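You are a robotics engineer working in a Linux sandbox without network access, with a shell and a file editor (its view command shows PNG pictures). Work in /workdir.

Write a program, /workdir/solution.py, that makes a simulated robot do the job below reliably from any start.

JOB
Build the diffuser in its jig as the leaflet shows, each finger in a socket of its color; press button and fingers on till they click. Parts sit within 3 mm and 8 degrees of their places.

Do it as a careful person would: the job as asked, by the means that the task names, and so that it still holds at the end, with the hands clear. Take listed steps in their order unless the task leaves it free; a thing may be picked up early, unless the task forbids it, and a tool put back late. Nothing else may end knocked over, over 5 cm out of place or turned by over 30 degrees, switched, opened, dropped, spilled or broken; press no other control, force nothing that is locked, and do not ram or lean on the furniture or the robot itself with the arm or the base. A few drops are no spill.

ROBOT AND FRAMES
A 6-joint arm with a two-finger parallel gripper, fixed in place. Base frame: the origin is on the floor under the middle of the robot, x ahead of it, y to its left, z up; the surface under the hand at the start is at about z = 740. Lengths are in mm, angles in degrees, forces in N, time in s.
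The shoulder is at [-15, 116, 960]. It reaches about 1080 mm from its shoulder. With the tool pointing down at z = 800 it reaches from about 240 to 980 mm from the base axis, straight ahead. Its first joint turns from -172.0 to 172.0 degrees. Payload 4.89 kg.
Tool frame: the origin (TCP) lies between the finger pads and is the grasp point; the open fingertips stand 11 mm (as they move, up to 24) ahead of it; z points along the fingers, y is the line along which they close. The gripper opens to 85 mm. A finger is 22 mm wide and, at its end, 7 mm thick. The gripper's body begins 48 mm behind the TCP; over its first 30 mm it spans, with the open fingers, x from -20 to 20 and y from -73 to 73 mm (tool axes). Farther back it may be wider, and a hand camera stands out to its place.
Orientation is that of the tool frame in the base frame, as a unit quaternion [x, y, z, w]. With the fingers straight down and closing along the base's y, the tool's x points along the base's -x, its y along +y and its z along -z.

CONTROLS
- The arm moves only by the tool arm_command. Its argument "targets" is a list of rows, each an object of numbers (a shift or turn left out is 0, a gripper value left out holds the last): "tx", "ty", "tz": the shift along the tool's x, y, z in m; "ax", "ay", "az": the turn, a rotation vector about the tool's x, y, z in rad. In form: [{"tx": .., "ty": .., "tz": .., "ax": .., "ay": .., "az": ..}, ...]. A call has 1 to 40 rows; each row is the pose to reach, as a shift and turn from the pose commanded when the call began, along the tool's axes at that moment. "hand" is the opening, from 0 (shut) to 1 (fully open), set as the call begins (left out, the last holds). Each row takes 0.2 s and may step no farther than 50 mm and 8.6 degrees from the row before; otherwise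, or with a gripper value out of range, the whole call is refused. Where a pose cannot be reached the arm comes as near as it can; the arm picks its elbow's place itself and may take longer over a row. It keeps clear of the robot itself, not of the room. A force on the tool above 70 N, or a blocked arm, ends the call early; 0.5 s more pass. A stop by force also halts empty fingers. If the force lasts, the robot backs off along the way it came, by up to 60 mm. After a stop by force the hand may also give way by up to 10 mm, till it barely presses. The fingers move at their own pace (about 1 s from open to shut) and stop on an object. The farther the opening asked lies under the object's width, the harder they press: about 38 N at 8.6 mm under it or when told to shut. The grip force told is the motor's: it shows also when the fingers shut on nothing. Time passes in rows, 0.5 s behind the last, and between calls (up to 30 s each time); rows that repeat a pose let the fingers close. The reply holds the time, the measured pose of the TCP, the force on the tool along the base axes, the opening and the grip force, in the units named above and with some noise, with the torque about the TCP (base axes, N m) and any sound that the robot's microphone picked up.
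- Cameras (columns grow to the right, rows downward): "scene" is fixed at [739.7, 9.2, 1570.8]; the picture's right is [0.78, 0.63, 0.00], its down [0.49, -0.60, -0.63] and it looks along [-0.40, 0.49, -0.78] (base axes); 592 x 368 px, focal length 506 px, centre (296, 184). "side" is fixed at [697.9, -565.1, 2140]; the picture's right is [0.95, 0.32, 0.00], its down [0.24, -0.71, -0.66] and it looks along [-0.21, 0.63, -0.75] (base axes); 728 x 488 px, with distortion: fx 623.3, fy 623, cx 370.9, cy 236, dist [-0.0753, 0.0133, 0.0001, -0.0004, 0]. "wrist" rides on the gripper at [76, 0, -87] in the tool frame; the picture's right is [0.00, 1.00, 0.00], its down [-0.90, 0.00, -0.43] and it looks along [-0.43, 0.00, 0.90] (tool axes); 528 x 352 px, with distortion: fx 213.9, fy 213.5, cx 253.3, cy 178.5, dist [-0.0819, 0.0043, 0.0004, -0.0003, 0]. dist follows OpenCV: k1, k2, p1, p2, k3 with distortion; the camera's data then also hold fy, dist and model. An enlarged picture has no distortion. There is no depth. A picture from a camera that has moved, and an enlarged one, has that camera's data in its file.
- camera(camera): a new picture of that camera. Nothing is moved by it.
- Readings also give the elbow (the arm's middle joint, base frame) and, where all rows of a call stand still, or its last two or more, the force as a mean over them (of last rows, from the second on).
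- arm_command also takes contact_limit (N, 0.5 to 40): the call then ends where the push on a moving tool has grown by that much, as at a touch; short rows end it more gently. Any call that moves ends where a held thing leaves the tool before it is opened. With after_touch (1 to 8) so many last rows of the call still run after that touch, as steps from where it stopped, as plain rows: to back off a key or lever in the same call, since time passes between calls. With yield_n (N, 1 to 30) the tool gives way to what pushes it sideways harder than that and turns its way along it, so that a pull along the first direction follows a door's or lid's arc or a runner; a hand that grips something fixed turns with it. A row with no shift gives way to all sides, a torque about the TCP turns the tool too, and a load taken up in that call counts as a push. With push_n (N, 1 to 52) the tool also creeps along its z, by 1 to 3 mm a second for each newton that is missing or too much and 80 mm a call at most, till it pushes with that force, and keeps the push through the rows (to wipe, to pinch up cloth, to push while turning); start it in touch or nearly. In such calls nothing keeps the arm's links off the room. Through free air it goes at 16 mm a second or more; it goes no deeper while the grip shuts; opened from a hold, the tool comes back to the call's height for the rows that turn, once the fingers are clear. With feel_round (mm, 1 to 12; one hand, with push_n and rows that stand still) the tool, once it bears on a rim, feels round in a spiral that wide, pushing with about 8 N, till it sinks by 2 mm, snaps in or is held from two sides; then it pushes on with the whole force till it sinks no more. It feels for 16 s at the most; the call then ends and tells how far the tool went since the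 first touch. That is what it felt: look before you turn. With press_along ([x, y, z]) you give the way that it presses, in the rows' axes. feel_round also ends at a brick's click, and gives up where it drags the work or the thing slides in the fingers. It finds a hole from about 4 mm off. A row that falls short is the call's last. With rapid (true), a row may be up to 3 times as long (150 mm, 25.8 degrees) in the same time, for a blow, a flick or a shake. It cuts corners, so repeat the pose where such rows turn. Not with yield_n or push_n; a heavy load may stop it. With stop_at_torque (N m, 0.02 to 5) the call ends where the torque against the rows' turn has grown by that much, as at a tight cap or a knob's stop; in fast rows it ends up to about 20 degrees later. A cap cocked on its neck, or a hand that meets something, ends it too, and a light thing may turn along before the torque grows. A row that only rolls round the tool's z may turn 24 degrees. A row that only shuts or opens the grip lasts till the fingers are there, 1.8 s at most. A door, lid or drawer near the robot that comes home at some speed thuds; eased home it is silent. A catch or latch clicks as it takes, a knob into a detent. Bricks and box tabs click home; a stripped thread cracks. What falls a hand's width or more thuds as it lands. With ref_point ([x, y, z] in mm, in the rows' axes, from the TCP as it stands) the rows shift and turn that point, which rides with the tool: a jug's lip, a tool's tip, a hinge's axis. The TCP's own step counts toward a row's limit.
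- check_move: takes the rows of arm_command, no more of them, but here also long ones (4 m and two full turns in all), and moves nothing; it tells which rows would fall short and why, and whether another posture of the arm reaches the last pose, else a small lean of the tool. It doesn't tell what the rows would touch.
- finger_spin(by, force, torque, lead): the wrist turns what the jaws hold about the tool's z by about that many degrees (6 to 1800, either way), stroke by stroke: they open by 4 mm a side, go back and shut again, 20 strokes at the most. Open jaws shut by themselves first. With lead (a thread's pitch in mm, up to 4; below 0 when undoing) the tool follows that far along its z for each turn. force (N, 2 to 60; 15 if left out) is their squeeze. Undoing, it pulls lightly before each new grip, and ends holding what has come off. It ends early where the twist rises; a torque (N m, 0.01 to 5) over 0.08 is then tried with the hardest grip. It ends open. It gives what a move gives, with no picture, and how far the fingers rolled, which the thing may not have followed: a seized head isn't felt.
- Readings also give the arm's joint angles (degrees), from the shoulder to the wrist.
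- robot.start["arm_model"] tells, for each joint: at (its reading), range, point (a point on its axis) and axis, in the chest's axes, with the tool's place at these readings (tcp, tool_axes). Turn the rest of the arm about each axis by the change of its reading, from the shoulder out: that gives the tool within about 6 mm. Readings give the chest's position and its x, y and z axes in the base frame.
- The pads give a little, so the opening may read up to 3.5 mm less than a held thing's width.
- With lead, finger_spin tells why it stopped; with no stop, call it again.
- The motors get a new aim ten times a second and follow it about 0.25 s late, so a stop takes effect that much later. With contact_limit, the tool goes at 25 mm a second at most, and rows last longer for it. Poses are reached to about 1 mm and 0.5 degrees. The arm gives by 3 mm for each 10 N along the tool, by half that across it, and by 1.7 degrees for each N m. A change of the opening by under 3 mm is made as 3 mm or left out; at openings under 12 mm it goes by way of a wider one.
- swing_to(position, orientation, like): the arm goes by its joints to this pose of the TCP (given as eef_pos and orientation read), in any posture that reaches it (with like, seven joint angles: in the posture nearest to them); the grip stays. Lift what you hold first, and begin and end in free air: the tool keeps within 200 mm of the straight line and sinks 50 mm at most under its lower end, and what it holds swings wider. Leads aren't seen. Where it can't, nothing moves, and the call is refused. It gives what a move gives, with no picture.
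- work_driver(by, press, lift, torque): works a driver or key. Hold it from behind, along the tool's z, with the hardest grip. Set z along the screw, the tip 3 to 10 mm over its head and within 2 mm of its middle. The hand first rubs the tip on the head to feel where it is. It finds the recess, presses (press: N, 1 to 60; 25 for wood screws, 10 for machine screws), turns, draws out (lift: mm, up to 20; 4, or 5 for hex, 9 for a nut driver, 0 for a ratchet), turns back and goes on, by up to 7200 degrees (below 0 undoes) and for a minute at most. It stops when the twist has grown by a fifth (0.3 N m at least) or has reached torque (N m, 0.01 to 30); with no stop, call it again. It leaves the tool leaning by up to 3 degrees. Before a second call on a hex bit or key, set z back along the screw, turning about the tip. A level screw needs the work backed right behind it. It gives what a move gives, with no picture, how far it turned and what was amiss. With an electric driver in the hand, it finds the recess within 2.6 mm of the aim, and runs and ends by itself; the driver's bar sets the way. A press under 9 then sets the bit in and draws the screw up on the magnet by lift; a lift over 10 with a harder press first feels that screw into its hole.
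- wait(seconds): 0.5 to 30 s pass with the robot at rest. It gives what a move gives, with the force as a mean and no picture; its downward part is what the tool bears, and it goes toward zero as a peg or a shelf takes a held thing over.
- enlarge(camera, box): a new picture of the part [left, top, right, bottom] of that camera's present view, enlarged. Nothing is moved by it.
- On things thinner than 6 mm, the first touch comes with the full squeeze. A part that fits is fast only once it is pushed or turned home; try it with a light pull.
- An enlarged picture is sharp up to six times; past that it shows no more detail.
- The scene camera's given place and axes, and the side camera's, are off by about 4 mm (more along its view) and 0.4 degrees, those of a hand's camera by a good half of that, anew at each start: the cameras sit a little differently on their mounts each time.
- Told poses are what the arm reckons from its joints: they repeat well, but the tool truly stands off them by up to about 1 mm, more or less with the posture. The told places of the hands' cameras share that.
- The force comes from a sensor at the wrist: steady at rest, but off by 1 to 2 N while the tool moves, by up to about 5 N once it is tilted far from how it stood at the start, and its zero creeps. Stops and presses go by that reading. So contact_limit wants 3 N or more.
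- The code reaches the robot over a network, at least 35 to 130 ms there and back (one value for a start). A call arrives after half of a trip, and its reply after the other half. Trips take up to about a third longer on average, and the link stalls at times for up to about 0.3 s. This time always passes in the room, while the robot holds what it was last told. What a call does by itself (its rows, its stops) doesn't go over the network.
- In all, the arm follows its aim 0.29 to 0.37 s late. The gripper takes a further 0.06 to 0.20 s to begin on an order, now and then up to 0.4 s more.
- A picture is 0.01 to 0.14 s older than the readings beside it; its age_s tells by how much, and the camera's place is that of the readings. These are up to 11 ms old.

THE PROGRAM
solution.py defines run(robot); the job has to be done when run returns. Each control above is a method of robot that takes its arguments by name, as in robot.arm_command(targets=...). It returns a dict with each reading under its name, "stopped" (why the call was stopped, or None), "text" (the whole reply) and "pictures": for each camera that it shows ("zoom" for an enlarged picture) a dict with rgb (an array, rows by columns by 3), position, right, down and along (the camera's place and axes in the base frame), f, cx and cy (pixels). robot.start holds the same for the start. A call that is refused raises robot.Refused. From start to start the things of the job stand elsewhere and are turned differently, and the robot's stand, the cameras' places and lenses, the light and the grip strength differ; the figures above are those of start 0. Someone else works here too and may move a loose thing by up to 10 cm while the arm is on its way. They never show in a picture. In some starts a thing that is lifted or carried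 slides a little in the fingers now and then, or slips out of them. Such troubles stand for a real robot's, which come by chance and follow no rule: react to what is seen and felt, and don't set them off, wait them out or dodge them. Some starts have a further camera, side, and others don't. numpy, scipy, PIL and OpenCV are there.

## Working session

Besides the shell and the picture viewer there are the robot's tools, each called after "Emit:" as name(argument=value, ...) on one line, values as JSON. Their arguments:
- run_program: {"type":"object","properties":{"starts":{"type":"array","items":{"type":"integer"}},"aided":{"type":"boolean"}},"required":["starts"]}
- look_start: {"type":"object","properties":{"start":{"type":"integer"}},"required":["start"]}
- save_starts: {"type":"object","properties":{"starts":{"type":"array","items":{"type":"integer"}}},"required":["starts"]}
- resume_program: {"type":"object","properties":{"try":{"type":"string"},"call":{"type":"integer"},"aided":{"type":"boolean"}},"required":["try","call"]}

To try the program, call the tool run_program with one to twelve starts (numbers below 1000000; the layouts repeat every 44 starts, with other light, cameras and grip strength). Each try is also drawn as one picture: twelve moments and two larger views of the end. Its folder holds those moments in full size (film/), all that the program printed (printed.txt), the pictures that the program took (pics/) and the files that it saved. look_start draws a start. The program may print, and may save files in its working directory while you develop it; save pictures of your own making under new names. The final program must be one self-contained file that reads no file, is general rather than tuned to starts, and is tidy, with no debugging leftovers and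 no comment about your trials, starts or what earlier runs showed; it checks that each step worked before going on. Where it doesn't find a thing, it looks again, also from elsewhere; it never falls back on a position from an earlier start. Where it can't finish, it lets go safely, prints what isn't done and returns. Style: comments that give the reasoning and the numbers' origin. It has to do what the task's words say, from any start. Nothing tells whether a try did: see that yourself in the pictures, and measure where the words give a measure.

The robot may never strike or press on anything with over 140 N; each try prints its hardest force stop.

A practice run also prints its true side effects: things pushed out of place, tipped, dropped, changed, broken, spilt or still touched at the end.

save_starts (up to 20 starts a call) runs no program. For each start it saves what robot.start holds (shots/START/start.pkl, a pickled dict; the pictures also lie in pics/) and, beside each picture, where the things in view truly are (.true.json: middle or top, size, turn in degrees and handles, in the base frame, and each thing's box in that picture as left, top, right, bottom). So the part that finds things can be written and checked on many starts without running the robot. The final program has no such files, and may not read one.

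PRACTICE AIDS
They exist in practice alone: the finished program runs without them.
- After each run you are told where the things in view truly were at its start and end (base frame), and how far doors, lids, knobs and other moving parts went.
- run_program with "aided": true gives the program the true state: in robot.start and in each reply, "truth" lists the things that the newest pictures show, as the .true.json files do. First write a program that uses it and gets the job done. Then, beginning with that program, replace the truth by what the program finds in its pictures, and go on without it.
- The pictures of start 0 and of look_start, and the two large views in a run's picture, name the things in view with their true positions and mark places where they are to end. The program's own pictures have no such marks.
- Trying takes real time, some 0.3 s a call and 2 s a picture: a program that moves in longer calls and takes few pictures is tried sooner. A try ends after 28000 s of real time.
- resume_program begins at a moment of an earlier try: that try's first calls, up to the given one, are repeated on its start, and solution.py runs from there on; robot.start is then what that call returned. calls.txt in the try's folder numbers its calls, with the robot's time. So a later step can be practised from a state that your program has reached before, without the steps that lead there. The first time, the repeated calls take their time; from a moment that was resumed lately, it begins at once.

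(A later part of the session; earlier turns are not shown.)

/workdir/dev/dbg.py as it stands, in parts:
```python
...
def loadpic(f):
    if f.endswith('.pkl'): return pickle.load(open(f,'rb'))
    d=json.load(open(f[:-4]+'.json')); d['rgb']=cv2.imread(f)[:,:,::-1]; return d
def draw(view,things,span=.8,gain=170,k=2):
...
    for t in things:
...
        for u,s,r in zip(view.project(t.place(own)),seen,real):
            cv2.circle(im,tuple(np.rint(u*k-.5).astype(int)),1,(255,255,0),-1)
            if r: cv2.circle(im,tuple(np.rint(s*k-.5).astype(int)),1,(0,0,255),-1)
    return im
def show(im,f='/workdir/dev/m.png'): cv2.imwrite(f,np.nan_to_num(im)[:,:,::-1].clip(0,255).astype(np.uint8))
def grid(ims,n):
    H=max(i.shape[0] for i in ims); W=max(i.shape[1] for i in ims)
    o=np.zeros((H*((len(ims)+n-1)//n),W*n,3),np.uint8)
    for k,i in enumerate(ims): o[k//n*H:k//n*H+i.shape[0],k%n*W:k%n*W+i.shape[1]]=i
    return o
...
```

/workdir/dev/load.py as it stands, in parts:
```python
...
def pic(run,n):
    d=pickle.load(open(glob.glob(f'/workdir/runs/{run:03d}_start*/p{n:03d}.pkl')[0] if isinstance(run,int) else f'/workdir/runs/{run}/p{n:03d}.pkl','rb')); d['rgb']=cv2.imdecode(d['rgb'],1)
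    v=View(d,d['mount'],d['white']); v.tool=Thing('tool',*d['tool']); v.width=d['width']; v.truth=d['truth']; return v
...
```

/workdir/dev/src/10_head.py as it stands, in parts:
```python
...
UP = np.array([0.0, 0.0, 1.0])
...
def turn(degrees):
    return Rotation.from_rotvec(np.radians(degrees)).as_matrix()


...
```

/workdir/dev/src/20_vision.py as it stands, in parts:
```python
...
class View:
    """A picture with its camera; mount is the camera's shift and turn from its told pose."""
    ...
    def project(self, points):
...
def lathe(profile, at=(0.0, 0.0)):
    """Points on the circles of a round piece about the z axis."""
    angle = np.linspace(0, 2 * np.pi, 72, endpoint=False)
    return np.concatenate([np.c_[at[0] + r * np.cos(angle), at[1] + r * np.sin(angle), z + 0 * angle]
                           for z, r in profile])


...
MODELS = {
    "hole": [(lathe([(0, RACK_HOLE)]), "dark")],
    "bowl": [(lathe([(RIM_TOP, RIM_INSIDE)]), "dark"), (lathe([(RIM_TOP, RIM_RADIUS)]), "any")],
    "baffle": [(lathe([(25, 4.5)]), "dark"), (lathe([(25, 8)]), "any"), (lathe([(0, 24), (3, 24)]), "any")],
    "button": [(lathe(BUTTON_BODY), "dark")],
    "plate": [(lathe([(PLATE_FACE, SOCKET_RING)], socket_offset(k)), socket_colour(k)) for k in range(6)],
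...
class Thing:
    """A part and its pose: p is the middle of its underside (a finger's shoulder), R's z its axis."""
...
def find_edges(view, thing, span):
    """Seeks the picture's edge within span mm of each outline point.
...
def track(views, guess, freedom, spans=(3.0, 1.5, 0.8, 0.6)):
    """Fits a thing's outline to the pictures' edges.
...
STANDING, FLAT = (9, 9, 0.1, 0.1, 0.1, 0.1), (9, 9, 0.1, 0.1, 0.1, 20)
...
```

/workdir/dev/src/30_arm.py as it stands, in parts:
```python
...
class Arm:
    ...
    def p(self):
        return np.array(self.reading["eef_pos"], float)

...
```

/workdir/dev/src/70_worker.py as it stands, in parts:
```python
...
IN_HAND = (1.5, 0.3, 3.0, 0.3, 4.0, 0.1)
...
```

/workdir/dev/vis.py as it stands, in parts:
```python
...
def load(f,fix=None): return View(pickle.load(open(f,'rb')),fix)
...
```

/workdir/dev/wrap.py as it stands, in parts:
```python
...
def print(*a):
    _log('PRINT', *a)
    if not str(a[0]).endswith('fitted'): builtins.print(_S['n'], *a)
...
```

```bash
cd /workdir/dev; cat wrap.py load.py t8.py; cat dbg.py | head -80; ls /workdir/runs; cat /workdir/runs/010_start0/log.txt | cut -c1-200 | head -150
```

```text
# ---- development logging only
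import pickle, builtins, traceback
np.set_printoptions(suppress=True, precision=2, linewidth=250)
_LOG = open('log.txt', 'w'); _S = {'n': 0, 'truth': [], 'job': None, 'pic': None}
def _log(*a):
    j = _S['job']; builtins.print(f"[{_S['n']:3d} {j.arm.reading['time'] if j else 0:6.1f}]", *a, file=_LOG, flush=True)
def print(*a):
    _log('PRINT', *a)
    if not str(a[0]).endswith('fitted'): builtins.print(_S['n'], *a)
class _Robot:
    def __init__(s, r): s.r = r; s.start = r.start; s.Refused = r.Refused
    def __getattr__(s, name):
        def call(**kw):
            r = getattr(s.r, name)(**kw); _S['n'] += 1
            if r.get('pictures'):
                _S['truth'] = r.get('truth', []); pic = list(r['pictures'].values())[0]; j = _S['job']
                pickle.dump(dict(pic, rgb=cv2.imencode('.png', np.asarray(pic['rgb']))[1], tool=(j.arm.tool.p, j.arm.tool.R), width=j.arm.width, mount=j.eyes.mount, white=j.eyes.white, truth=_S['truth']), open(f"p{_S['n']:03d}.pkl", 'wb'))
            if name == 'arm_command':
                extra = [l[:110] for l in r['text'].splitlines() if l.split(':')[0] not in ('time', 'eef_pos', 'orientation', 'contact_force', 'mean force', 'moment', 'gripper_width', 'finger_force', 'joint angles', 'elbow', 'chest position', 'chest axes') and not l.startswith('joints allow')]
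                if extra or len(kw) > 1: _log('    .', {k: round(v, 2) for k, v in kw.items() if k != 'targets'}, r['eef_pos'], 'F', r['contact_force'], 'w', r['gripper_width'], r['finger_force'], [e.split(':')[0] if 'changed by' in e else e for e in extra])
            return r
        return call
def _fmt(x):
    if isinstance(x, Thing): return f"<{x.kind} {x.p} ax{x.axis} x{bearing(x.R[:,0]):.0f} m{x.match:.2f}>"
    if isinstance(x, Pose): return f"P({x.p} {x.yaw:.0f} {x.tilt:.1f})"
    if isinstance(x, Grip): return f"G({_fmt(x.pose)} {x.width:.0f} {x.opening:.0f})"
    return '' if callable(x) else str(x)
_NAME = dict(NAMES, button='center button')
def _truth(t):
    mid = t.place(UP * {'pink': 13.8, 'teal': 8.35, 'baffle': 12.5, 'plate': 11, 'button': 8.7, 'bowl': 56}[t.kind])
    c = [x for x in _S['truth'] if x['name'] == _NAME.get(t.kind, 'diffuser bowl')]
    if not c: return ''
    x = min(c, key=lambda x: norm(mid - x['centre'])); return f"true-own {(x['centre'] - mid).round(1)} tilt {x['tilt']} yaw {x['yaw']}"
def _wrap(cls, name, after=None):
    f = getattr(cls, name)
    def g(self, *a, **k):
        if not after: _log(name, *map(_fmt, a))
        r = f(self, *a, **k)
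        if after: after(self, r, *a)
        return r
    setattr(cls, name, g)
for _n in ('pick', 'set_aside', 'survey', 'let_go'): _wrap(Worker, _n)
for _n in ('fit_on_post', 'fit_finger', 'stand_in_rack', 'plug_in', 'push_in'): _wrap(Job, _n)
_track = track
def track(views, guess, freedom, *a, **k):
    t = _track(views, guess, freedom, *a, **k)
    if guess.kind != 'hole': _log('  track', _fmt(t), 'd', guess.own(t.p).round(1), 'dax', (t.axis @ guess.R)[:2], _truth(t))
    return t
def _state(self, r, *a):
    b = self.bench; _log('  loose', [(p.kind, *b.station.own(middle_of(p))[:2].round().astype(int).tolist()) for p in b.loose])
    pickle.dump(dict(rack=(b.rack.p, b.rack.R), loose=[(p.kind, p.p, p.R) for p in b.loose], built=[(p.kind, p.p, p.R) for p in b.built]), open(f"s{_S['n']:03d}.pkl", 'wb'))
_wrap(Worker, 'scan', _state)
_wrap(Eyes, 'calibrate', lambda s, r, *a: _log('calib', s.mount, _fmt(r[0]), r[1], s.white))
_wrap(Arm, 'centre_on', lambda s, r, p: _log('    centred', (s.p - p)[:2]))
_init = Job.__init__
def _init2(self, robot):
    _init(self, robot); _S['job'] = self
Job.__init__ = _init2
_run = run
def run(robot):
    try: _run(_Robot(robot))
    except Exception: builtins.print(traceback.format_exc()[-1200:])
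import glob
for _f in sorted(glob.glob('/workdir/dev/src/*.py'))+['/workdir/dev/dbg.py']: exec(compile(open(_f).read(),_f,'exec'))
import time
def truth_of(i):
    th={}
    for f in glob.glob(f'/workdir/shots/{i}/pics/*.true.json'):
        for t in json.load(open(f))['things']: th[(t['name'],tuple(t['centre']))]=t
    return list(th.values())
KIND={v:k for k,v in NAMES.items()}; KIND['center button']='button'
def true_thing(t):
    k=KIND[t['name']]; c=np.array(t['centre'],float)
    if k in FINGERS:
        mid=(FINGER_TOP[k]-8)/2
        if t['tilt']<30: return Thing(k,c-mid*UP,np.eye(3))
        a=t['yaw']+TIPOFF; return lying_finger(k,c-mid*heading(a),a,740.)
    return Thing(k,level(c,740),turn((t['yaw']+30)*UP))
TIPOFF=0
def bowl_of(th):
    for n,o in (('diffuser bowl',[0,0,0]),('lamp lens',[277,-97,0]),('red gift box lid flap',[6,333,0])):
        for t in th:
            if t['name']==n: return level(np.array(t['centre'])+o,740)
def scene(i,rng=None):
    s=pickle.load(open(f'/workdir/shots/{i}/start.pkl','rb')); th=truth_of(i); B=bowl_of(th)
    if B is None: B=level({4:(526,626),8:(526,555),9:(456,696),13:(562,590),16:(491,590)}[i],740)
    R=turn(-45*UP); b=Bench(Thing('rack',B-R@JIG_FROM_RACK,R))
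    for t in th:
        if t['name'] in KIND:
            t=dict(t)
            if rng is not None: t['yaw']=rng.uniform(0,360)
            b.loose.append(true_thing(t))
    return s,b,Planner(Linkage(s),b)
def build(b,n):
    b.built=[Thing(k,b.bowl.p+SEAT[k]*UP,turn(225*UP)) for k in ('baffle','plate','button')]
    b.built+=[Thing(socket_colour(k),b.built[1].place(socket_offset(k)+8*UP),np.eye(3)) for k in (0,2,4,1,3,5)[:n]]
def pic(run,n):
    d=pickle.load(open(glob.glob(f'/workdir/runs/{run:03d}_start*/p{n:03d}.pkl')[0] if isinstance(run,int) else f'/workdir/runs/{run}/p{n:03d}.pkl','rb')); d['rgb']=cv2.imdecode(d['rgb'],1)
    v=View(d,d['mount'],d['white']); v.tool=Thing('tool',*d['tool']); v.width=d['width']; v.truth=d['truth']; return v
def state(run,n=None):
    fs=sorted(glob.glob(f'/workdir/runs/{run}/s[0-9]*.pkl')); f=fs[-1] if n is None else [f for f in fs if int(f[-7:-4])<=n][-1]
    d=pickle.load(open(f,'rb')); b=Bench(Thing('rack',*d['rack'])); b.loose=[Thing(*x) for x in d['loose']]; b.built=[Thing(*x) for x in d.get('built',[])]; return b
def ortho(v,b,us,vs,h=0,step=1.):
    u,w=np.meshgrid(np.arange(*us,step),np.arange(vs[1],vs[0],-step)); P=b.station.place(np.stack([u,w,0*u+h],-1))
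    return (np.nan_to_num(v.sample(v.project(P)))*200).clip(0,255).astype(np.uint8)
def raw(v,g=200): return (np.nan_to_num(v.rgb)*g).clip(0,255).astype(np.uint8)
exec(open('/workdir/dev/load.py').read())
ims=[]
b=Thing('button',np.array([215.55,465.5,739.72]),np.eye(3))
for n in (66,68): ims.append(draw(pic(10,n),[b],gain=420,k=1))
v=pic(10,73); b2=Thing('button',np.array([457.4,556.0,865.7]),turn(46*UP)); ims.append(draw(v,[b2],gain=600,k=1))
fix=np.load('fix7.npy'); W=np.array([165,172,168.])
vs=[View(loadpic(f'../runs/006_start7/button_{k}.pkl'),fix,W) for k in range(3)]
t=track(vs,Thing('button',np.array([327,406,739.5]),np.eye(3)),STANDING)
for v in vs: ims.append(draw(v,[t],gain=420,k=1))
show(grid(ims,3))
import json,pickle,glob,os,sys
def loadpic(f):
    if f.endswith('.pkl'): return pickle.load(open(f,'rb'))
    d=json.load(open(f[:-4]+'.json')); d['rgb']=cv2.imread(f)[:,:,::-1]; return d
def draw(view,things,span=.8,gain=170,k=2):
    im=cv2.resize((np.nan_to_num(view.rgb)*gain).clip(0,255).astype(np.uint8),None,fx=k,fy=k,interpolation=cv2.INTER_CUBIC)
    for t in things:
        own,n,seen,sc,real,_=find_edges(view,t,span)
        for u,s,r in zip(view.project(t.place(own)),seen,real):
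            cv2.circle(im,tuple(np.rint(u*k-.5).astype(int)),1,(255,255,0),-1)
            if r: cv2.circle(im,tuple(np.rint(s*k-.5).astype(int)),1,(0,0,255),-1)
    return im
def show(im,f='/workdir/dev/m.png'): cv2.imwrite(f,np.nan_to_num(im)[:,:,::-1].clip(0,255).astype(np.uint8))
def grid(ims,n):
    H=max(i.shape[0] for i in ims); W=max(i.shape[1] for i in ims)
    o=np.zeros((H*((len(ims)+n-1)//n),W*n,3),np.uint8)
    for k,i in enumerate(ims): o[k//n*H:k//n*H+i.shape[0],k%n*W:k%n*W+i.shape[1]]=i
    return o
np.set_printoptions(suppress=True,linewidth=200,precision=2)
002_start1
003_start7
004_start7
005_start7
006_start7
007_start7
008_start7
009_start11
009_start2
010_start0
[ 16   23.7] calib [-0.22 -0.65  4.44 -0.08 -0.05 -0.11] <rack [528.01 414.7  739.73] ax[0. 0. 1.] x-45 m0.00> 0.07859867824221922 [162.88 167.99 158.8 ]
[ 16   23.7] survey [(150, -190), (150, 50), (0, 115), (-130, 50), (-110, -190)]
[ 18   27.8]   loose [('teal', 73, -162), ('baffle', -47, -145)]
[ 20   30.7]   loose [('teal', 73, -162), ('baffle', -47, -145), ('pink', 237, 53), ('pink', 98, 70), ('pink', 19, 129), ('teal', 152, 126)]
[ 22   33.4]   loose [('teal', 73, -162), ('baffle', -47, -145), ('pink', 237, 53), ('plate', -160, 40), ('pink', 99, 70), ('pink', 18, 128), ('teal', 152, 124)]
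[ 24   36.0]   loose [('teal', 73, -162), ('baffle', -47, -145), ('pink', 237, 53), ('pink', 99, 70), ('teal', 152, 124), ('plate', -160, 40), ('pink', 17, 128), ('teal', -134, -72)]
[ 26   39.1]   loose [('pink', 237, 53), ('pink', 99, 70), ('teal', 152, 124), ('plate', -160, 40), ('pink', 17, 128), ('teal', 73, -162), ('teal', -133, -71), ('button', -106, -235), ('baffle', -47, 
[ 28   42.1]   track <bowl [457.02 555.78 739.81] ax[-0. -0.  1.] x-45 m1.00> d [ 1.  -0.7  0.1] dax [ 0. -0.] true-own [-1.  -0.8  0.2] tilt 0 yaw -45.0
[ 28   42.1] fit_on_post baffle
[ 30   44.4]   loose [('pink', 237, 53), ('pink', 99, 70), ('teal', 152, 124), ('plate', -160, 40), ('pink', 17, 128), ('teal', 73, -162), ('teal', -132, -74), ('button', -106, -235), ('baffle', -48, 
[ 31   44.4]   track <baffle [320.33 487.86 739.74] ax[-0. -0.  1.] x0 m1.00> d [ 0.3 -0.   0. ] dax [-0. -0.] true-own [-1.3 -0.9 -0.2] tilt 0 yaw -5.0
[ 31   44.4] pick <baffle [320.33 487.86 739.74] ax[-0. -0.  1.] x0 m1.00> G(P([320.33 487.86 770.8 ] 234 0.0) 16 27)
[ 32   44.4]     . {'hand': 0.32} [338.6, 521.8, 900.6] F [-0.5, -0.5, 0.0] w 27.1 0.1 []
[ 34   48.9]   track <baffle [320.3  487.9  739.77] ax[-0. -0.  1.] x0 m1.00> d [-0.  0.  0.] dax [-0. -0.] true-own [-1.3 -0.9 -0.3] tilt 0 yaw -5.0
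[ 35   48.9]     . {'contact_limit': 5.0} [320.5, 487.4, 771.2] F [-0.2, -0.1, -0.1] w 27.1 0.1 []
[ 35   51.0]     centred [ 0.17 -0.46]
[ 36   51.0]     . {'hand': 0.0} [320.5, 487.4, 771.2] F [-0.1, -0.1, 0.2] w 15.6 37.9 []
[ 39   58.7]   track <baffle [455.61 553.81 870.92] ax[-0.06 -0.06  1.  ] x46 m0.70> d [-2.  -0.1  4.6] dax [-0.08  0.  ] true-own [ 1.1  0.9 -4.4] tilt 0 yaw -13.0
[ 40   60.3]     centred [-0.17 -0.36]
[ 40   60.3] push_in P([459.67 558.66 822.96] 226 4.6) False
[ 41   60.3]     . {'contact_limit': 5.0} [459.1, 558.0, 858.8] F [-0.2, -1.0, -0.4] w 15.1 37.9 ['stopped in row 8']
[ 42   62.6]     . {'contact_limit': 10.0} [459.1, 558.1, 827.2] F [-2.3, -2.5, 0.4] w 14.9 38.4 ['stopped in row 14']
[ 42   65.9] let_go 75.5
[ 43   65.9]     . {'hand': 0.29} [459.1, 558.1, 827.3] F [-0.2, 0.0, 0.3] w 24.7 0.0 []
[ 46   71.1]   track <baffle [457.78 556.24 797.31] ax[ 0. -0.  1.] x-135 m0.92> d [-0.9  0.2  1. ] dax [0. 0.] true-own [-0.8 -1.2 -0.8] tilt 0 yaw -19.0
[ 46   71.1]   track <bowl [457.45 556.18 739.88] ax[-0. -0.  1.] x-45 m1.00> d [0.  0.6 0.1] dax [-0. -0.] true-own [-0.4 -1.2  0.1] tilt 0 yaw -45.0
[ 46   71.1] PRINT air baffle fitted
[ 46   71.1] fit_on_post plate
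[ 48   73.4]   loose [('pink', 237, 53), ('pink', 99, 70), ('teal', 152, 124), ('pink', 17, 128), ('teal', 73, -162), ('teal', -132, -74), ('button', -106, -235), ('plate', -159, 40)]
[ 49   73.4]   track <plate [372.79 698.08 739.85] ax[-0. -0.  1.] x-146 m1.00> d [-0.2  0.2  0.1] dax [0. 0.] true-own [-0.8 -1.1  0.2] tilt 0 yaw -56.0
[ 49   73.4] pick <plate [372.79 698.08 739.85] ax[-0. -0.  1.] x-146 m1.00> G(P([372.79 698.08 774.6 ] 238 0.0) 24 35)
[ 50   73.4]     . {'hand': 0.41} [399.0, 726.7, 899.7] F [-0.3, -0.8, 0.1] w 34.8 0.1 []
[ 52   76.8]   track <plate [373.05 698.03 740.02] ax[-0. -0.  1.] x-146 m1.00> d [-0.2  0.2  0.2] dax [0. 0.] true-own [-1. -1. -0.] tilt 0 yaw -56.0
[ 53   76.8]     . {'contact_limit': 5.0} [372.9, 698.0, 774.2] F [-0.4, -0.2, 0.7] w 34.8 0.1 []
[ 53   78.8]     centred [ 0.11 -0.08]
[ 54   78.8]     . {'hand': 0.0} [372.9, 698.0, 774.4] F [-0.1, -0.4, 1.3] w 23.5 37.8 []
[ 57   86.0]   track <plate [458.31 555.62 866.32] ax[0. 0. 1.] x-135 m1.00> d [-0.4  0.7  0.6] dax [-0.  0.] true-own [-1.3 -0.7 -0.3] tilt 0 yaw -45.0
[ 58   87.6]     centred [0.25 0.02]
[ 58   87.6] push_in P([457.45 556.18 853.43] 248 0.1) False
[ 59   87.6]     . {'contact_limit': 5.0} [457.7, 556.5, 853.3] F [0.3, -0.2, 0.8] w 23.5 37.8 ['stopped in row 10']
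[ 59   90.6] let_go 53.0
[ 60   90.6]     . {'hand': 0.38} [457.7, 556.5, 853.3] F [0.3, -0.2, 0.5] w 32.9 0.0 []
[ 63   95.4]   track <plate [458.34 556.36 819.51] ax[0. 0. 1.] x-135 m1.00> d [-0.8  0.5  0.6] dax [-0. -0.] true-own [-1.4 -1.4 -0.5] tilt 0 yaw -45.0
[ 63   95.4]   track <bowl [457.68 556.18 739.95] ax[-0. -0.  1.] x-45 m1.00> d [0.2 0.2 0.1] dax [ 0. -0.] true-own [-0.7 -1.1  0. ] tilt 0 yaw -45.0
[ 63   95.4]   track <plate [458.35 556.38 819.43] ax[0. 0. 1.] x-135 m1.00> d [-0.8  0.5  0.6] dax [-0.  0.] true-own [-1.3 -1.4 -0.4] tilt 0 yaw -45.0
[ 63   95.4] PRINT face plate fitted
[ 63   95.4] fit_on_post button
[ 65   98.1]   loose [('pink', 237, 53), ('pink', 99, 70), ('teal', 152, 124), ('pink', 17, 128), ('teal', 73, -162), ('teal', -132, -74), ('button', -106, -235)]
[ 66   98.1]   track <button [215.55 465.5  739.72] ax[-0. -0.  1.] x0 m0.79> d [ 0.  -0.6 -0. ] dax [-0. -0.] true-own [-1.6 -1.5  0.6] tilt 0 yaw 72.0
[ 66   98.1] pick <button [215.55 465.5  739.72] ax[-0. -0.  1.] x0 m0.79> G(P([215.55 465.5  767.08] 244 0.0) 22 33)
[ 68  101.0]   track <button [215.57 465.51 739.73] ax[-0.  0.  1.] x-0 m0.87> d [0. 0. 0.] dax [0. 0.] true-own [-1.6 -1.5  0.6] tilt 0 yaw 72.0
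[ 69  101.0]     . {'contact_limit': 5.0} [215.7, 465.4, 766.9] F [0.0, -0.8, 0.6] w 32.9 0.0 []
[ 69  103.0]     centred [ 0.15 -0.1 ]
[ 70  103.0]     . {'hand': 0.0} [215.7, 465.4, 766.4] F [-0.2, -0.5, 0.2] w 21.6 37.9 []
[ 73  110.0]   track <button [457.54 555.54 868.12] ax[0. 0. 1.] x46 m0.65> d [-0.2 -0.4  2.5] dax [ 0. -0.] true-own [-1.6 -0.6  0.2] tilt 0 yaw 59.0
[ 74  111.6]     centred [0.16 0.2 ]
[ 74  111.6] push_in P([457.44 556.5  865.63] 226 -0.3) True
[ 75  111.6]     . {'contact_limit': 5.0} [457.4, 556.8, 867.0] F [-0.2, -0.5, 1.5] w 21.1 37.9 ['stopped in row 5']
[ 76  113.3]     . {'contact_limit': 26.0} [457.6, 556.8, 864.8] F [0.2, -0.5, 1.3] w 21.1 38.0 ['heard: snap', 'stopped in row 12']
[ 76  116.3] let_go 30.5
[ 77  116.3]     . {'hand': 0.36} [457.5, 556.7, 864.5] F [0.2, -0.5, 0.2] w 30.5 0.1 []
[ 80  120.8]   track <button [457.25 556.47 841.44] ax[-0. -0.  1.] x-135 m0.86> d [ 0.1 -0.5 -0. ] dax [0. 0.] true-own [-1.2 -0.5 -0.1] tilt 0 yaw 59.0
[ 80  120.8]   track <bowl [457.02 556.21 739.94] ax[-0. -0.  1.] x-45 m1.00> d [-0.5 -0.4 -0. ] dax [-0.  0.] true-own [-1.  -0.2  0.1] tilt 0 yaw -46.0
[ 80  120.8]   track <plate [457.44 556.5  819.26] ax[0. 0. 1.] x-136 m1.00> d [ 0.6 -0.7 -0.2] dax [-0. -0.] true-own [-1.4 -0.5 -0.3] tilt 0 yaw -46.0
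[ 80  120.8] PRINT centre button fitted
[ 80  120.8] fit_finger 0
[ 82  123.8]   loose [('pink', 17, 128), ('teal', 73, -162), ('teal', -132, -74), ('pink', 237, 53), ('pink', 98, 72), ('teal', 152, 125)]
[ 83  123.8]   track <pink [664.86 414.23 747.75] ax[-0.24  0.97 -0.09] x-80 m0.95> d [ 0.  -1.2 -0.2] dax [0.   0.07] true-own [-1.5 -0.6  0.5] tilt 95 yaw 38.0
[ 83  123.8] pick <pink [664.86 414.23 747.75] ax[-0.24  0.97 -0.09] x-80 m0.95> G(P([659.6  435.08 765.99] 104 -42.0) 14 25)
[ 84  123.8]     . {'hand': 0.29} [688.1, 454.2, 899.6] F [-0.2, -0.3, 0.3] w 24.5 0.0 []
[ 86  130.7]   track <pink [664.63 413.16 747.85] ax[-0.24  0.97 -0.09] x-80 m1.00> d [-0.   0.5 -1. ] dax [ 0. -0.] true-own [-1.3  0.5  0.4] tilt 95 yaw 38.0
[ 87  130.7]     . {'contact_limit': 5.0} [659.6, 435.3, 766.1] F [3.3, 1.8, -0.9] w 24.5 0.1 []
[ 87  132.7]     centred [0.   0.22]
[ 88  132.7]     . {'hand': 0.0} [659.6, 435.3, 766.1] F [3.6, 1.8, -0.9] w 13.7 37.8 []
[ 89  135.9] stand_in_rack
[ 91  141.3]   track <pink [510.51 362.48 773.04] ax[ 0.02 -0.04  1.  ] x-76 m0.63> d [-0.9  0.5 -0.1] dax [0.04 0.  ] true-own [-0.7 -0.9  0.2] tilt 2 yaw -61.0
[ 92  142.9]     centred [-0.29  0.17]
[ 93  142.9]     . {'contact_limit': 3.5} [515.1, 342.2, 779.7] F [-4.4, -0.4, -0.3] w 13.7 37.1 ['stopped in row 4']
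[ 95  146.7]     centred [-0.2  -0.07]
[ 96  146.7]     . {'contact_limit': 3.5} [514.9, 344.0, 780.6] F [-3.9, -0.1, 0.4] w 13.7 37.9 ['stopped in row 4']
[ 98  150.5]     centred [-0.28 -0.29]
[ 99  150.5]     . {'contact_limit': 3.5} [515.1, 340.7, 779.2] F [-4.9, 0.1, -0.4] w 13.7 38.2 ['stopped in row 5']
[101  154.5]     centred [-0.05  0.16]
[102  154.5]     . {'contact_limit': 3.5} [513.4, 341.5, 775.4] F [-3.3, -0.6, 0.7] w 13.7 38.2 ['stopped in row 7']
[102  156.5] let_go 45
[103  156.5]     . {'hand': 0.27} [512.7, 341.8, 775.2] F [-4.3, -0.2, -0.3] w 22.3 0.0 []
[106  162.4]   loose [('pink', 17, 128), ('teal', -132, -74), ('pink', 98, 72), ('teal', 152, 125), ('pink', 176, -100), ('teal', 73, -162)]
[107  162.4]   track <pink [509.6  361.72 751.73] ax[-0. -0.  1.] x-0 m1.00> d [-0.7  0.   0. ] dax [-0. -0.] true-own [-1.6 -0.7  0.5] tilt 0 yaw -63.0
[107  162.4] pick <pink [509.6  361.72 751.73] ax[-0. -0.  1.] x-0 m1.00> G(P([509.6  361.72 778.81] 211 0.0) 14 25)
[108  162.4]     . {'hand': 0.29} [519.6, 324.2, 900.0] F [0.0, -0.1, -0.4] w 25.7 0.1 []
[110  168.5]   track <pink [509.42 361.39 751.73] ax[-0. -0.  1.] x-0 m1.00> d [-0.2 -0.3  0. ] dax [-0. -0.] true-own [-1.4 -0.4  0.5] tilt 0 yaw -63.0
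[111  168.5]     . {'contact_limit': 5.0} [509.3, 361.6, 778.7] F [-0.1, -0.3, 0.6] w 25.7 0.0 []
[111  171.3]     centred [-0.3  -0.12]
[112  171.3]     . {'hand': 0.0} [509.3, 361.6, 778.8] F [-0.1, -0.2, 0.7] w 13.9 38.3 []
[113  174.7] plug_in 0
[115  177.7]   track <bowl [457.33 556.45 740.01] ax[-0. -0.  1.] x-45 m1.00> d [0.1 0.4 0.1] dax [-0. -0.] true-own [-1.3 -0.4 -0. ] tilt 0 yaw -46.0
[115  177.7]   track <plate [457.74 556.71 819.49] ax[0. 0. 1.] x-136 m1.00> d [-0.4  0.1  0.2] dax [-0. -0.] true-own [-1.7 -0.7 -0.5] tilt 0 yaw -46.0
[117  180.6]   track <pink [428.95 529.16 849.06] ax[0. 0. 1.] x45 m0.69> d [ 0.2 -0.   0. ] dax [0. 0.] true-own [-1.  -1.2  0.1] tilt 1 yaw -51.0
[118  182.2]     centred [-0.34  0.4 ]
[118  182.2] push_in P([428.94 528.5  854.58] 224 -0.3) True
[119  182.2]     . {'contact_limit': 5.0} [428.6, 529.0, 855.3] F [-0.1, -0.4, 2.1] w 13.9 37.7 ['stopped in row 4']
[120  183.8]     . {'contact_limit': 26.0} [428.5, 529.1, 854.1] F [0.0, 0.2, 1.8] w 13.9 38.1 ['heard: snap', 'stopped in row 11']
[120  186.5] let_go 45
[121  186.5]     . {'hand': 0.27} [428.4, 529.3, 853.2] F [0.4, 0.0, 0.1] w 23.3 0.0 []
[124  191.5]   track <pink [429.78 528.01 827.51] ax[0. 0. 1.] x-136 m0.42> d [0.1 0.9 0. ] dax [-0. -0.] true-own [-1.8 -0.   0.7] tilt 0 yaw -51.0
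[124  191.5]   track <bowl [457.47 556.49 740.03] ax[-0. -0.  1.] x-45 m1.00> d [0.1 0.1 0. ] dax [-0. -0.] true-own [-1.4 -0.4 -0. ] tilt 0 yaw -46.0
[124  191.5]   track <plate [458.01 557.08 819.36] ax[-0.  0.  1.] x-136 m1.00> d [-0.4 -0.1 -0.1] dax [ 0. -0.] true-own [-1.  -1.1 -0.4] tilt 0 yaw -46.0
[124  191.5] PRINT long finger fitted
[124  191.5] fit_finger 2
[126  194.0]   loose [('teal', -132, -74), ('teal', 73, -162), ('pink', 99, 70), ('pink', 18, 129), ('teal', 152, 125)]
[127  194.0]   track <pink [579.04 549.41 747.75] ax[-0.22 -0.97 -0.09] x80 m0.97> d [-0.   0.6 -0.1] dax [ 0.   -0.05] true-own [-1.  -1.   0.4] tilt 95 yaw -103.0
[127  194.0] pick <pink [579.04 549.41 747.75] ax[-0.22 -0.97 -0.09] x80 m0.97> G(P([576.03 536.   762.53] 167 0.0) 44 54)
[128  194.0]     . {'hand': 0.63} [603.8, 565.6, 899.2] F [-0.8, -0.2, 0.6] w 54.5 0.1 []
[130  199.5]   track <pink [579.1  549.65 747.77] ax[-0.22 -0.97 -0.09] x80 m0.99> d [ 0.   0.  -0.2] dax [ 0. -0.] true-own [-1.1 -1.2  0.4] tilt 95 yaw -103.0
[131  199.5]     . {'contact_limit': 5.0} [576.0, 536.0, 762.0] F [-0.7, -0.2, 0.5] w 54.5 0.1 []
[131  201.5]     centred [-0.03 -0.  ]
[132  201.5]     . {'hand': 0.0} [576.1, 536.0, 762.4] F [-0.6, -0.1, 3.3] w 43.9 37.2 []
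[133  205.4] set_aside
[135  211.3]     . {'contact_limit': 4.0} [309.1, 395.0, 778.0] F [0.0, -0.3, 0.5] w 43.9 37.2 []
[135  213.2] let_go
[136  213.2]     . {'hand': 0.62} [309.1, 395.0, 778.0] F [-0.3, -0.3, 0.3] w 52.3 0.0 []
[139  218.0]   loose [('teal', -132, -74), ('pink', 18, 129), ('teal', 152, 125), ('pink', 10, -221), ('teal', 73, -162)]
[140  218.0]   track <pink [305.35 406.34 747.69] ax[ 0.15 -0.98 -0.09] x100 m0.98> d [0.  0.5 0.6] dax [ 0.   -0.02] true-own [-1.4 -0.8  0.5] tilt 95 yaw -157.0
[140  218.0] pick <pink [305.35 406.34 747.69] ax[ 0.15 -0.98 -0.09] x100 m0.98> G(P([308.58 385.08 765.93] 279 -42.0) 14 25)
[141  218.0]     . {'hand': 0.29} [347.8, 400.9, 899.2] F [0.1, 0.0, -0.4] w 24.5 0.0 []
[143  224.4]   track <pink [305.23 407.28 747.78] ax[ 0.15 -0.99 -0.09] x100 m0.98> d [-0.  0. -1.] dax [ 0. -0.] true-own [-1.3 -1.7  0.4] tilt 95 yaw -157.0
[144  224.4]     . {'contact_limit': 5.0} [308.3, 385.2, 765.5] F [-3.6, -0.5, 0.5] w 24.5 0.2 []
[144  226.4]     centred [-0.28  0.12]
[145  226.4]     . {'hand': 0.0} [308.3, 385.2, 765.6] F [-3.3, -0.5, 0.6] w 13.7 37.9 []
[146  229.5] stand_in_rack
[148  235.1]   track <pink [510.95 362.98 771.62] ax[0.01 0.02 1.  ] x69 m0.88> d [ 1.7 -0.3 -2. ] dax [ 0.02 -0.  ] true-own [-1.1 -1.2  0.6] tilt 1 yaw 80.0
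[149  236.5]     centred [-0.04 -0.4 ]
[150  236.5]     . {'contact_limit': 3.5} [516.1, 377.7, 775.9] F [4.2, 2.4, -0.7] w 13.7 37.8 ['stopped in row 7']
[150  238.5] let_go 45
[151  238.5]     . {'hand': 0.27} [516.1, 377.7, 775.9] F [4.1, 2.6, -1.7] w 22.3 0.1 []
[154  244.6]   loose [('teal', -132, -74), ('pink', 18, 129), ('teal', 152, 125), ('pink', 176, -100), ('teal', 73, -161)]
[155  244.6]   track <pink [510.36 361.16 751.73] ax[0. 0. 1.] x0 m1.00> d [ 0.1 -0.5  0. ] dax [0. 0.] true-own [-1.4 -1.2  0.5] tilt 0 yaw 80.0
[155  244.6] pick <pink [510.36 361.16 751.73] ax[0. 0. 1.] x0 m1.00> G(P([510.36 361.16 778.82] 211 0.0) 14 25)
[156  244.6]     . {'hand': 0.29} [523.8, 398.2, 900.7] F [-0.2, -0.2, 0.3] w 25.7 0.1 []
[158  248.8]   track <pink [510.13 360.58 751.73] ax[-0.  0.  1.] x0 m1.00> d [-0.2 -0.6  0. ] dax [-0. -0.] true-own [-1.1 -0.6  0.5] tilt 0 yaw 80.0
[159  248.8]     . {'contact_limit': 5.0} [510.5, 361.2, 778.9] F [-0.4, -0.4, 0.4] w 25.7 0.0 []
[159  251.7]     centred [0.14 0.04]
[160  251.7]     . {'hand': 0.0} [510.5, 361.2, 779.0] F [-0.3, -0.3, 0.8] w 13.9 37.7 []
[161  255.1] plug_in 2
[163  257.8]   track <bowl [457.25 556.71 740.12] ax[-0. -0.  1.] x-45 m0.98> d [-0.3  0.   0.1] dax [-0. -0.] true-own [-1.2 -0.7 -0.1] tilt 0 yaw -46.0
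[163  257.8]   track <plate [457.84 556.99 819.59] ax[-0. -0.  1.] x-136 m1.00> d [ 0.2 -0.1  0.2] dax [ 0. -0.] true-own [-0.8 -1.  -0.6] tilt 0 yaw -46.0
[165  260.3]   track <pink [495.97 546.1  848.78] ax[ 0.02 -0.    1.  ] x-16 m0.47> d [-0.2  0.3 -0.6] dax [0.02 0.  ] true-own [-1.2 -0.1  1.4] tilt 0 yaw 33.0
[166  261.9]     centred [-0.18  0.28]
[166  261.9] push_in P([496.38 545.82 854.88] 164 0.2) True
[167  261.9]     . {'contact_limit': 5.0} [496.5, 546.1, 855.6] F [-0.1, 0.0, 1.5] w 13.9 37.9 ['stopped in row 4']
```

```bash
cd /workdir/dev; tail -30 /workdir/runs/010_start0/log.txt | cut -c1-200; ls /workdir/runs/010_start0 | head -80 | tr '\n' ' '; python3 t8.py; nproc
```

```text
[180  277.7]   loose [('teal', -132, -74), ('teal', 152, 125), ('teal', 73, -161), ('pink', 19, 128)]
[181  277.7]   track <pink [549.26 641.18 747.78] ax[ 0.87 -0.48 -0.09] x150 m1.00> d [ 0.  -0.  -0.5] dax [0.   0.03] true-own [-1.3 -1.6  0.4] tilt 95 yaw 38.0
[181  277.7] pick <pink [549.26 641.18 747.78] ax[ 0.87 -0.48 -0.09] x150 m1.00> None
[181  277.7] PRINT trying again: there is no room to take the long finger
[181  277.7] fit_finger 4
[183  279.7]   loose [('teal', -132, -74), ('teal', 152, 125), ('teal', 73, -161), ('pink', 19, 128)]
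[184  279.7]   track <pink [549.25 641.17 747.78] ax[ 0.87 -0.48 -0.09] x150 m0.99> d [ 0.  -0.  -0.4] dax [0.   0.03] true-own [-1.3 -1.6  0.4] tilt 95 yaw 38.0
[184  279.7] pick <pink [549.25 641.17 747.78] ax[ 0.87 -0.48 -0.09] x150 m0.99> None
[184  279.7] PRINT trying again: there is no room to take the long finger
[184  279.7] fit_finger 4
[186  281.5]   loose [('teal', -132, -74), ('teal', 152, 125), ('teal', 73, -161), ('pink', 17, 128)]
[187  281.5]   track <pink [549.3  641.12 747.65] ax[ 0.88 -0.48 -0.09] x150 m1.00> d [ 0.  -0.4  1. ] dax [0.   0.03] true-own [-1.4 -1.6  0.6] tilt 95 yaw 38.0
[187  281.5] pick <pink [549.3  641.12 747.65] ax[ 0.88 -0.48 -0.09] x150 m1.00> None
[187  281.5] PRINT trying again: there is no room to take the long finger
[187  281.5] fit_finger 4
[189  283.3]   loose [('teal', -132, -74), ('teal', 152, 125), ('teal', 73, -161), ('pink', 19, 128)]
[190  283.3]   track <pink [549.3  641.17 747.78] ax[ 0.88 -0.48 -0.09] x150 m0.99> d [ 0.   0.  -0.4] dax [0.   0.03] true-own [-1.4 -1.6  0.4] tilt 95 yaw 38.0
[190  283.3] pick <pink [549.3  641.17 747.78] ax[ 0.88 -0.48 -0.09] x150 m0.99> None
[190  283.3] PRINT trying again: there is no room to take the long finger
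[190  283.3] fit_finger 4
[192  285.1]   loose [('teal', -132, -74), ('teal', 152, 125), ('teal', 73, -161), ('pink', 19, 128)]
[193  285.1]   track <pink [549.28 641.16 747.78] ax[ 0.87 -0.48 -0.09] x150 m0.99> d [ 0.  -0.  -0.4] dax [0.   0.02] true-own [-1.3 -1.6  0.4] tilt 95 yaw 38.0
[193  285.1] pick <pink [549.28 641.16 747.78] ax[ 0.87 -0.48 -0.09] x150 m0.99> None
[193  285.1] PRINT trying again: there is no room to take the long finger
[193  285.1] fit_finger 4
[195  286.9]   loose [('teal', -132, -74), ('teal', 152, 125), ('teal', 73, -161), ('pink', 19, 128)]
[196  286.9]   track <pink [549.26 641.14 747.78] ax[ 0.88 -0.48 -0.09] x150 m1.00> d [ 0.  -0.  -0.4] dax [0.   0.03] true-own [-1.3 -1.6  0.4] tilt 95 yaw 38.0
[196  286.9] pick <pink [549.26 641.14 747.78] ax[ 0.88 -0.48 -0.09] x150 m1.00> None
[196  286.9] PRINT trying again: there is no room to take the long finger
[196  286.9] PRINT Stopped: a step failed eight times. Not fitted: long finger, short finger, short finger, short finger.
calls.txt film film.png log.txt p002.pkl p004.pkl p006.pkl p008.pkl p010.pkl p012.pkl p014.pkl p016.pkl p018.pkl p020.pkl p022.pkl p024.pkl p026.pkl p028.pkl p030.pkl p031.pkl p034.pkl p039.pkl p046.pkl p048.pkl p049.pkl p052.pkl p057.pkl p063.pkl p065.pkl p066.pkl p068.pkl p073.pkl p080.pkl p082.pkl p083.pkl p086.pkl p091.pkl p106.pkl p107.pkl p110.pkl p115.pkl p117.pkl p124.pkl p126.pkl p127.pkl p130.pkl p139.pkl p140.pkl p143.pkl p148.pkl p154.pkl p155.pkl p158.pkl p163.pkl p165.pkl p172.pkl p174.pkl p175.pkl p177.pkl p178.pkl p180.pkl p181.pkl p183.pkl p184.pkl p186.pkl p187.pkl p189.pkl p190.pkl p192.pkl p193.pkl p195.pkl p196.pkl pics printed.txt s018.pkl s020.pkl s022.pkl s024.pkl s026.pkl s030.pkl 2
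```

View /workdir/dev/m.png

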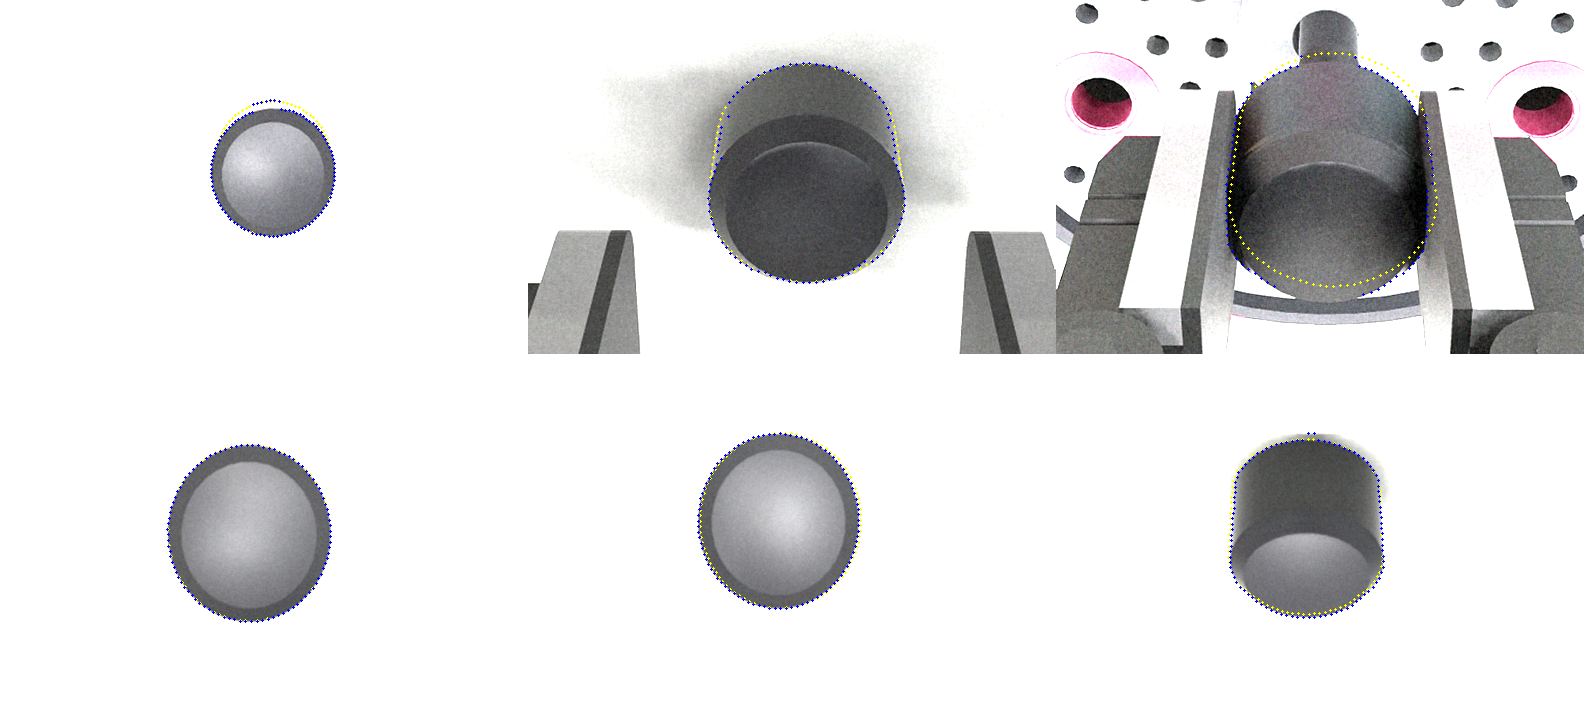

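View /workdir/start0/pics/000_scene.png

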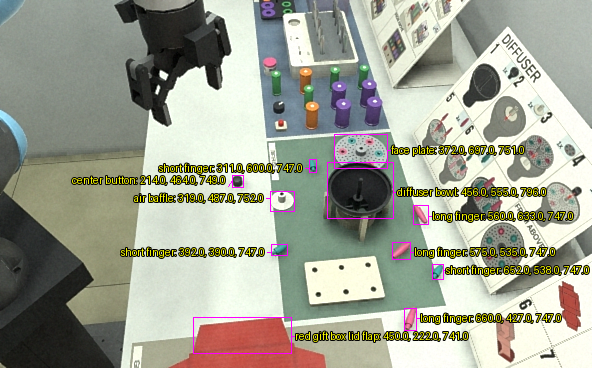

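```bash
cd /workdir/dev; cat > t9.py <<'E'
exec(open('/workdir/dev/load.py').read())
fix=np.load('fix7.npy'); W=np.array([165,172,168.])
vs=[View(loadpic(f'../runs/006_start7/button_{k}.pkl'),fix,W) for k in range(3)]
v2=[pic(10,66),pic(10,68)]
def mk(q): return [(0,q[0]),(q[1],q[2]),(q[3],q[4]),(q[5],0.5)]
q=np.array([10.3,13,11,17,9,18.]); P=np.array([327,406,215.55,465.5])
t=track(vs,Thing('button',np.array([327,406,739.5]),np.eye(3)),STANDING); P[:2]=t.p[:2]
for span in (1.5,1,.6,.6):
    MODELS['button']=[(lathe(mk(q)),'dark')]
    data=[]
    for k,(views,z) in enumerate(((vs,739.5),(v2,739.73))):
        for v in views:
            own,n,seen,sc,real,_=find_edges(v,Thing('button',np.r_[P[2*k:2*k+2],z],np.eye(3)),span)
            data.append((k,z,v,n[real],seen[real],sc[real]))
    def err(x):
        pts=lathe(mk(x[:6])); o=[]
        for k,z,v,n,seen,sc in data:
            u=v.project(pts+np.r_[x[6+2*k:8+2*k],z])
            o.append(((u@n.T).max(0)-(seen*n).sum(1))/sc)
        return np.r_[np.concatenate(o),0.05*(x[:6]-q)]
    r=least_squares(err,np.r_[q,P],loss='soft_l1',f_scale=.1); q,P=r.x[:6],r.x[6:]; print(q,P,np.std(r.fun))
MODELS['button']=[(lathe(mk(q)),'dark')]
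ims=[draw(v,[Thing('button',np.r_[P[2:],739.73],np.eye(3))],gain=420,k=1) for v in v2]
v=pic(10,73); b2=Thing('button',np.array([457.4,556.0,865.7]),turn(46*UP)); t=track([v],b2,IN_HAND); print(b2.own(t.p),t.match); ims.append(draw(v,[b2],gain=600,k=1))
ims+=[draw(v,[Thing('button',np.r_[P[:2],739.5],np.eye(3))],gain=420,k=1) for v in vs]
show(grid(ims,3))
print([t for t in v2[0].truth if 'button' in t['name']])
E
python3 t9.py
```

```text
[10.54 13.33 10.98 16.53  8.82 18.  ] [328.21 405.49 215.52 465.45] 0.2794819630853494
[10.59 13.52 10.97 16.41  8.95 18.  ] [328.21 405.5  215.51 465.42] 0.24690312409908236
[10.6  13.53 10.97 16.32  9.05 18.  ] [328.21 405.5  215.51 465.42] 0.22939149490648025
[10.6  13.53 10.97 16.32  9.05 18.  ] [328.21 405.5  215.51 465.42] 0.22527330102550425
[-0.69 -0.55  1.99] 0.7281553398058253
[{'name': 'center button', 'centre': [214.0, 464.0, 749.0], 'size': [22.0, 22.0, 17.0], 'yaw': 72.0, 'tilt': 0, 'foot_top_z': [740.0, 757.0]}]
```

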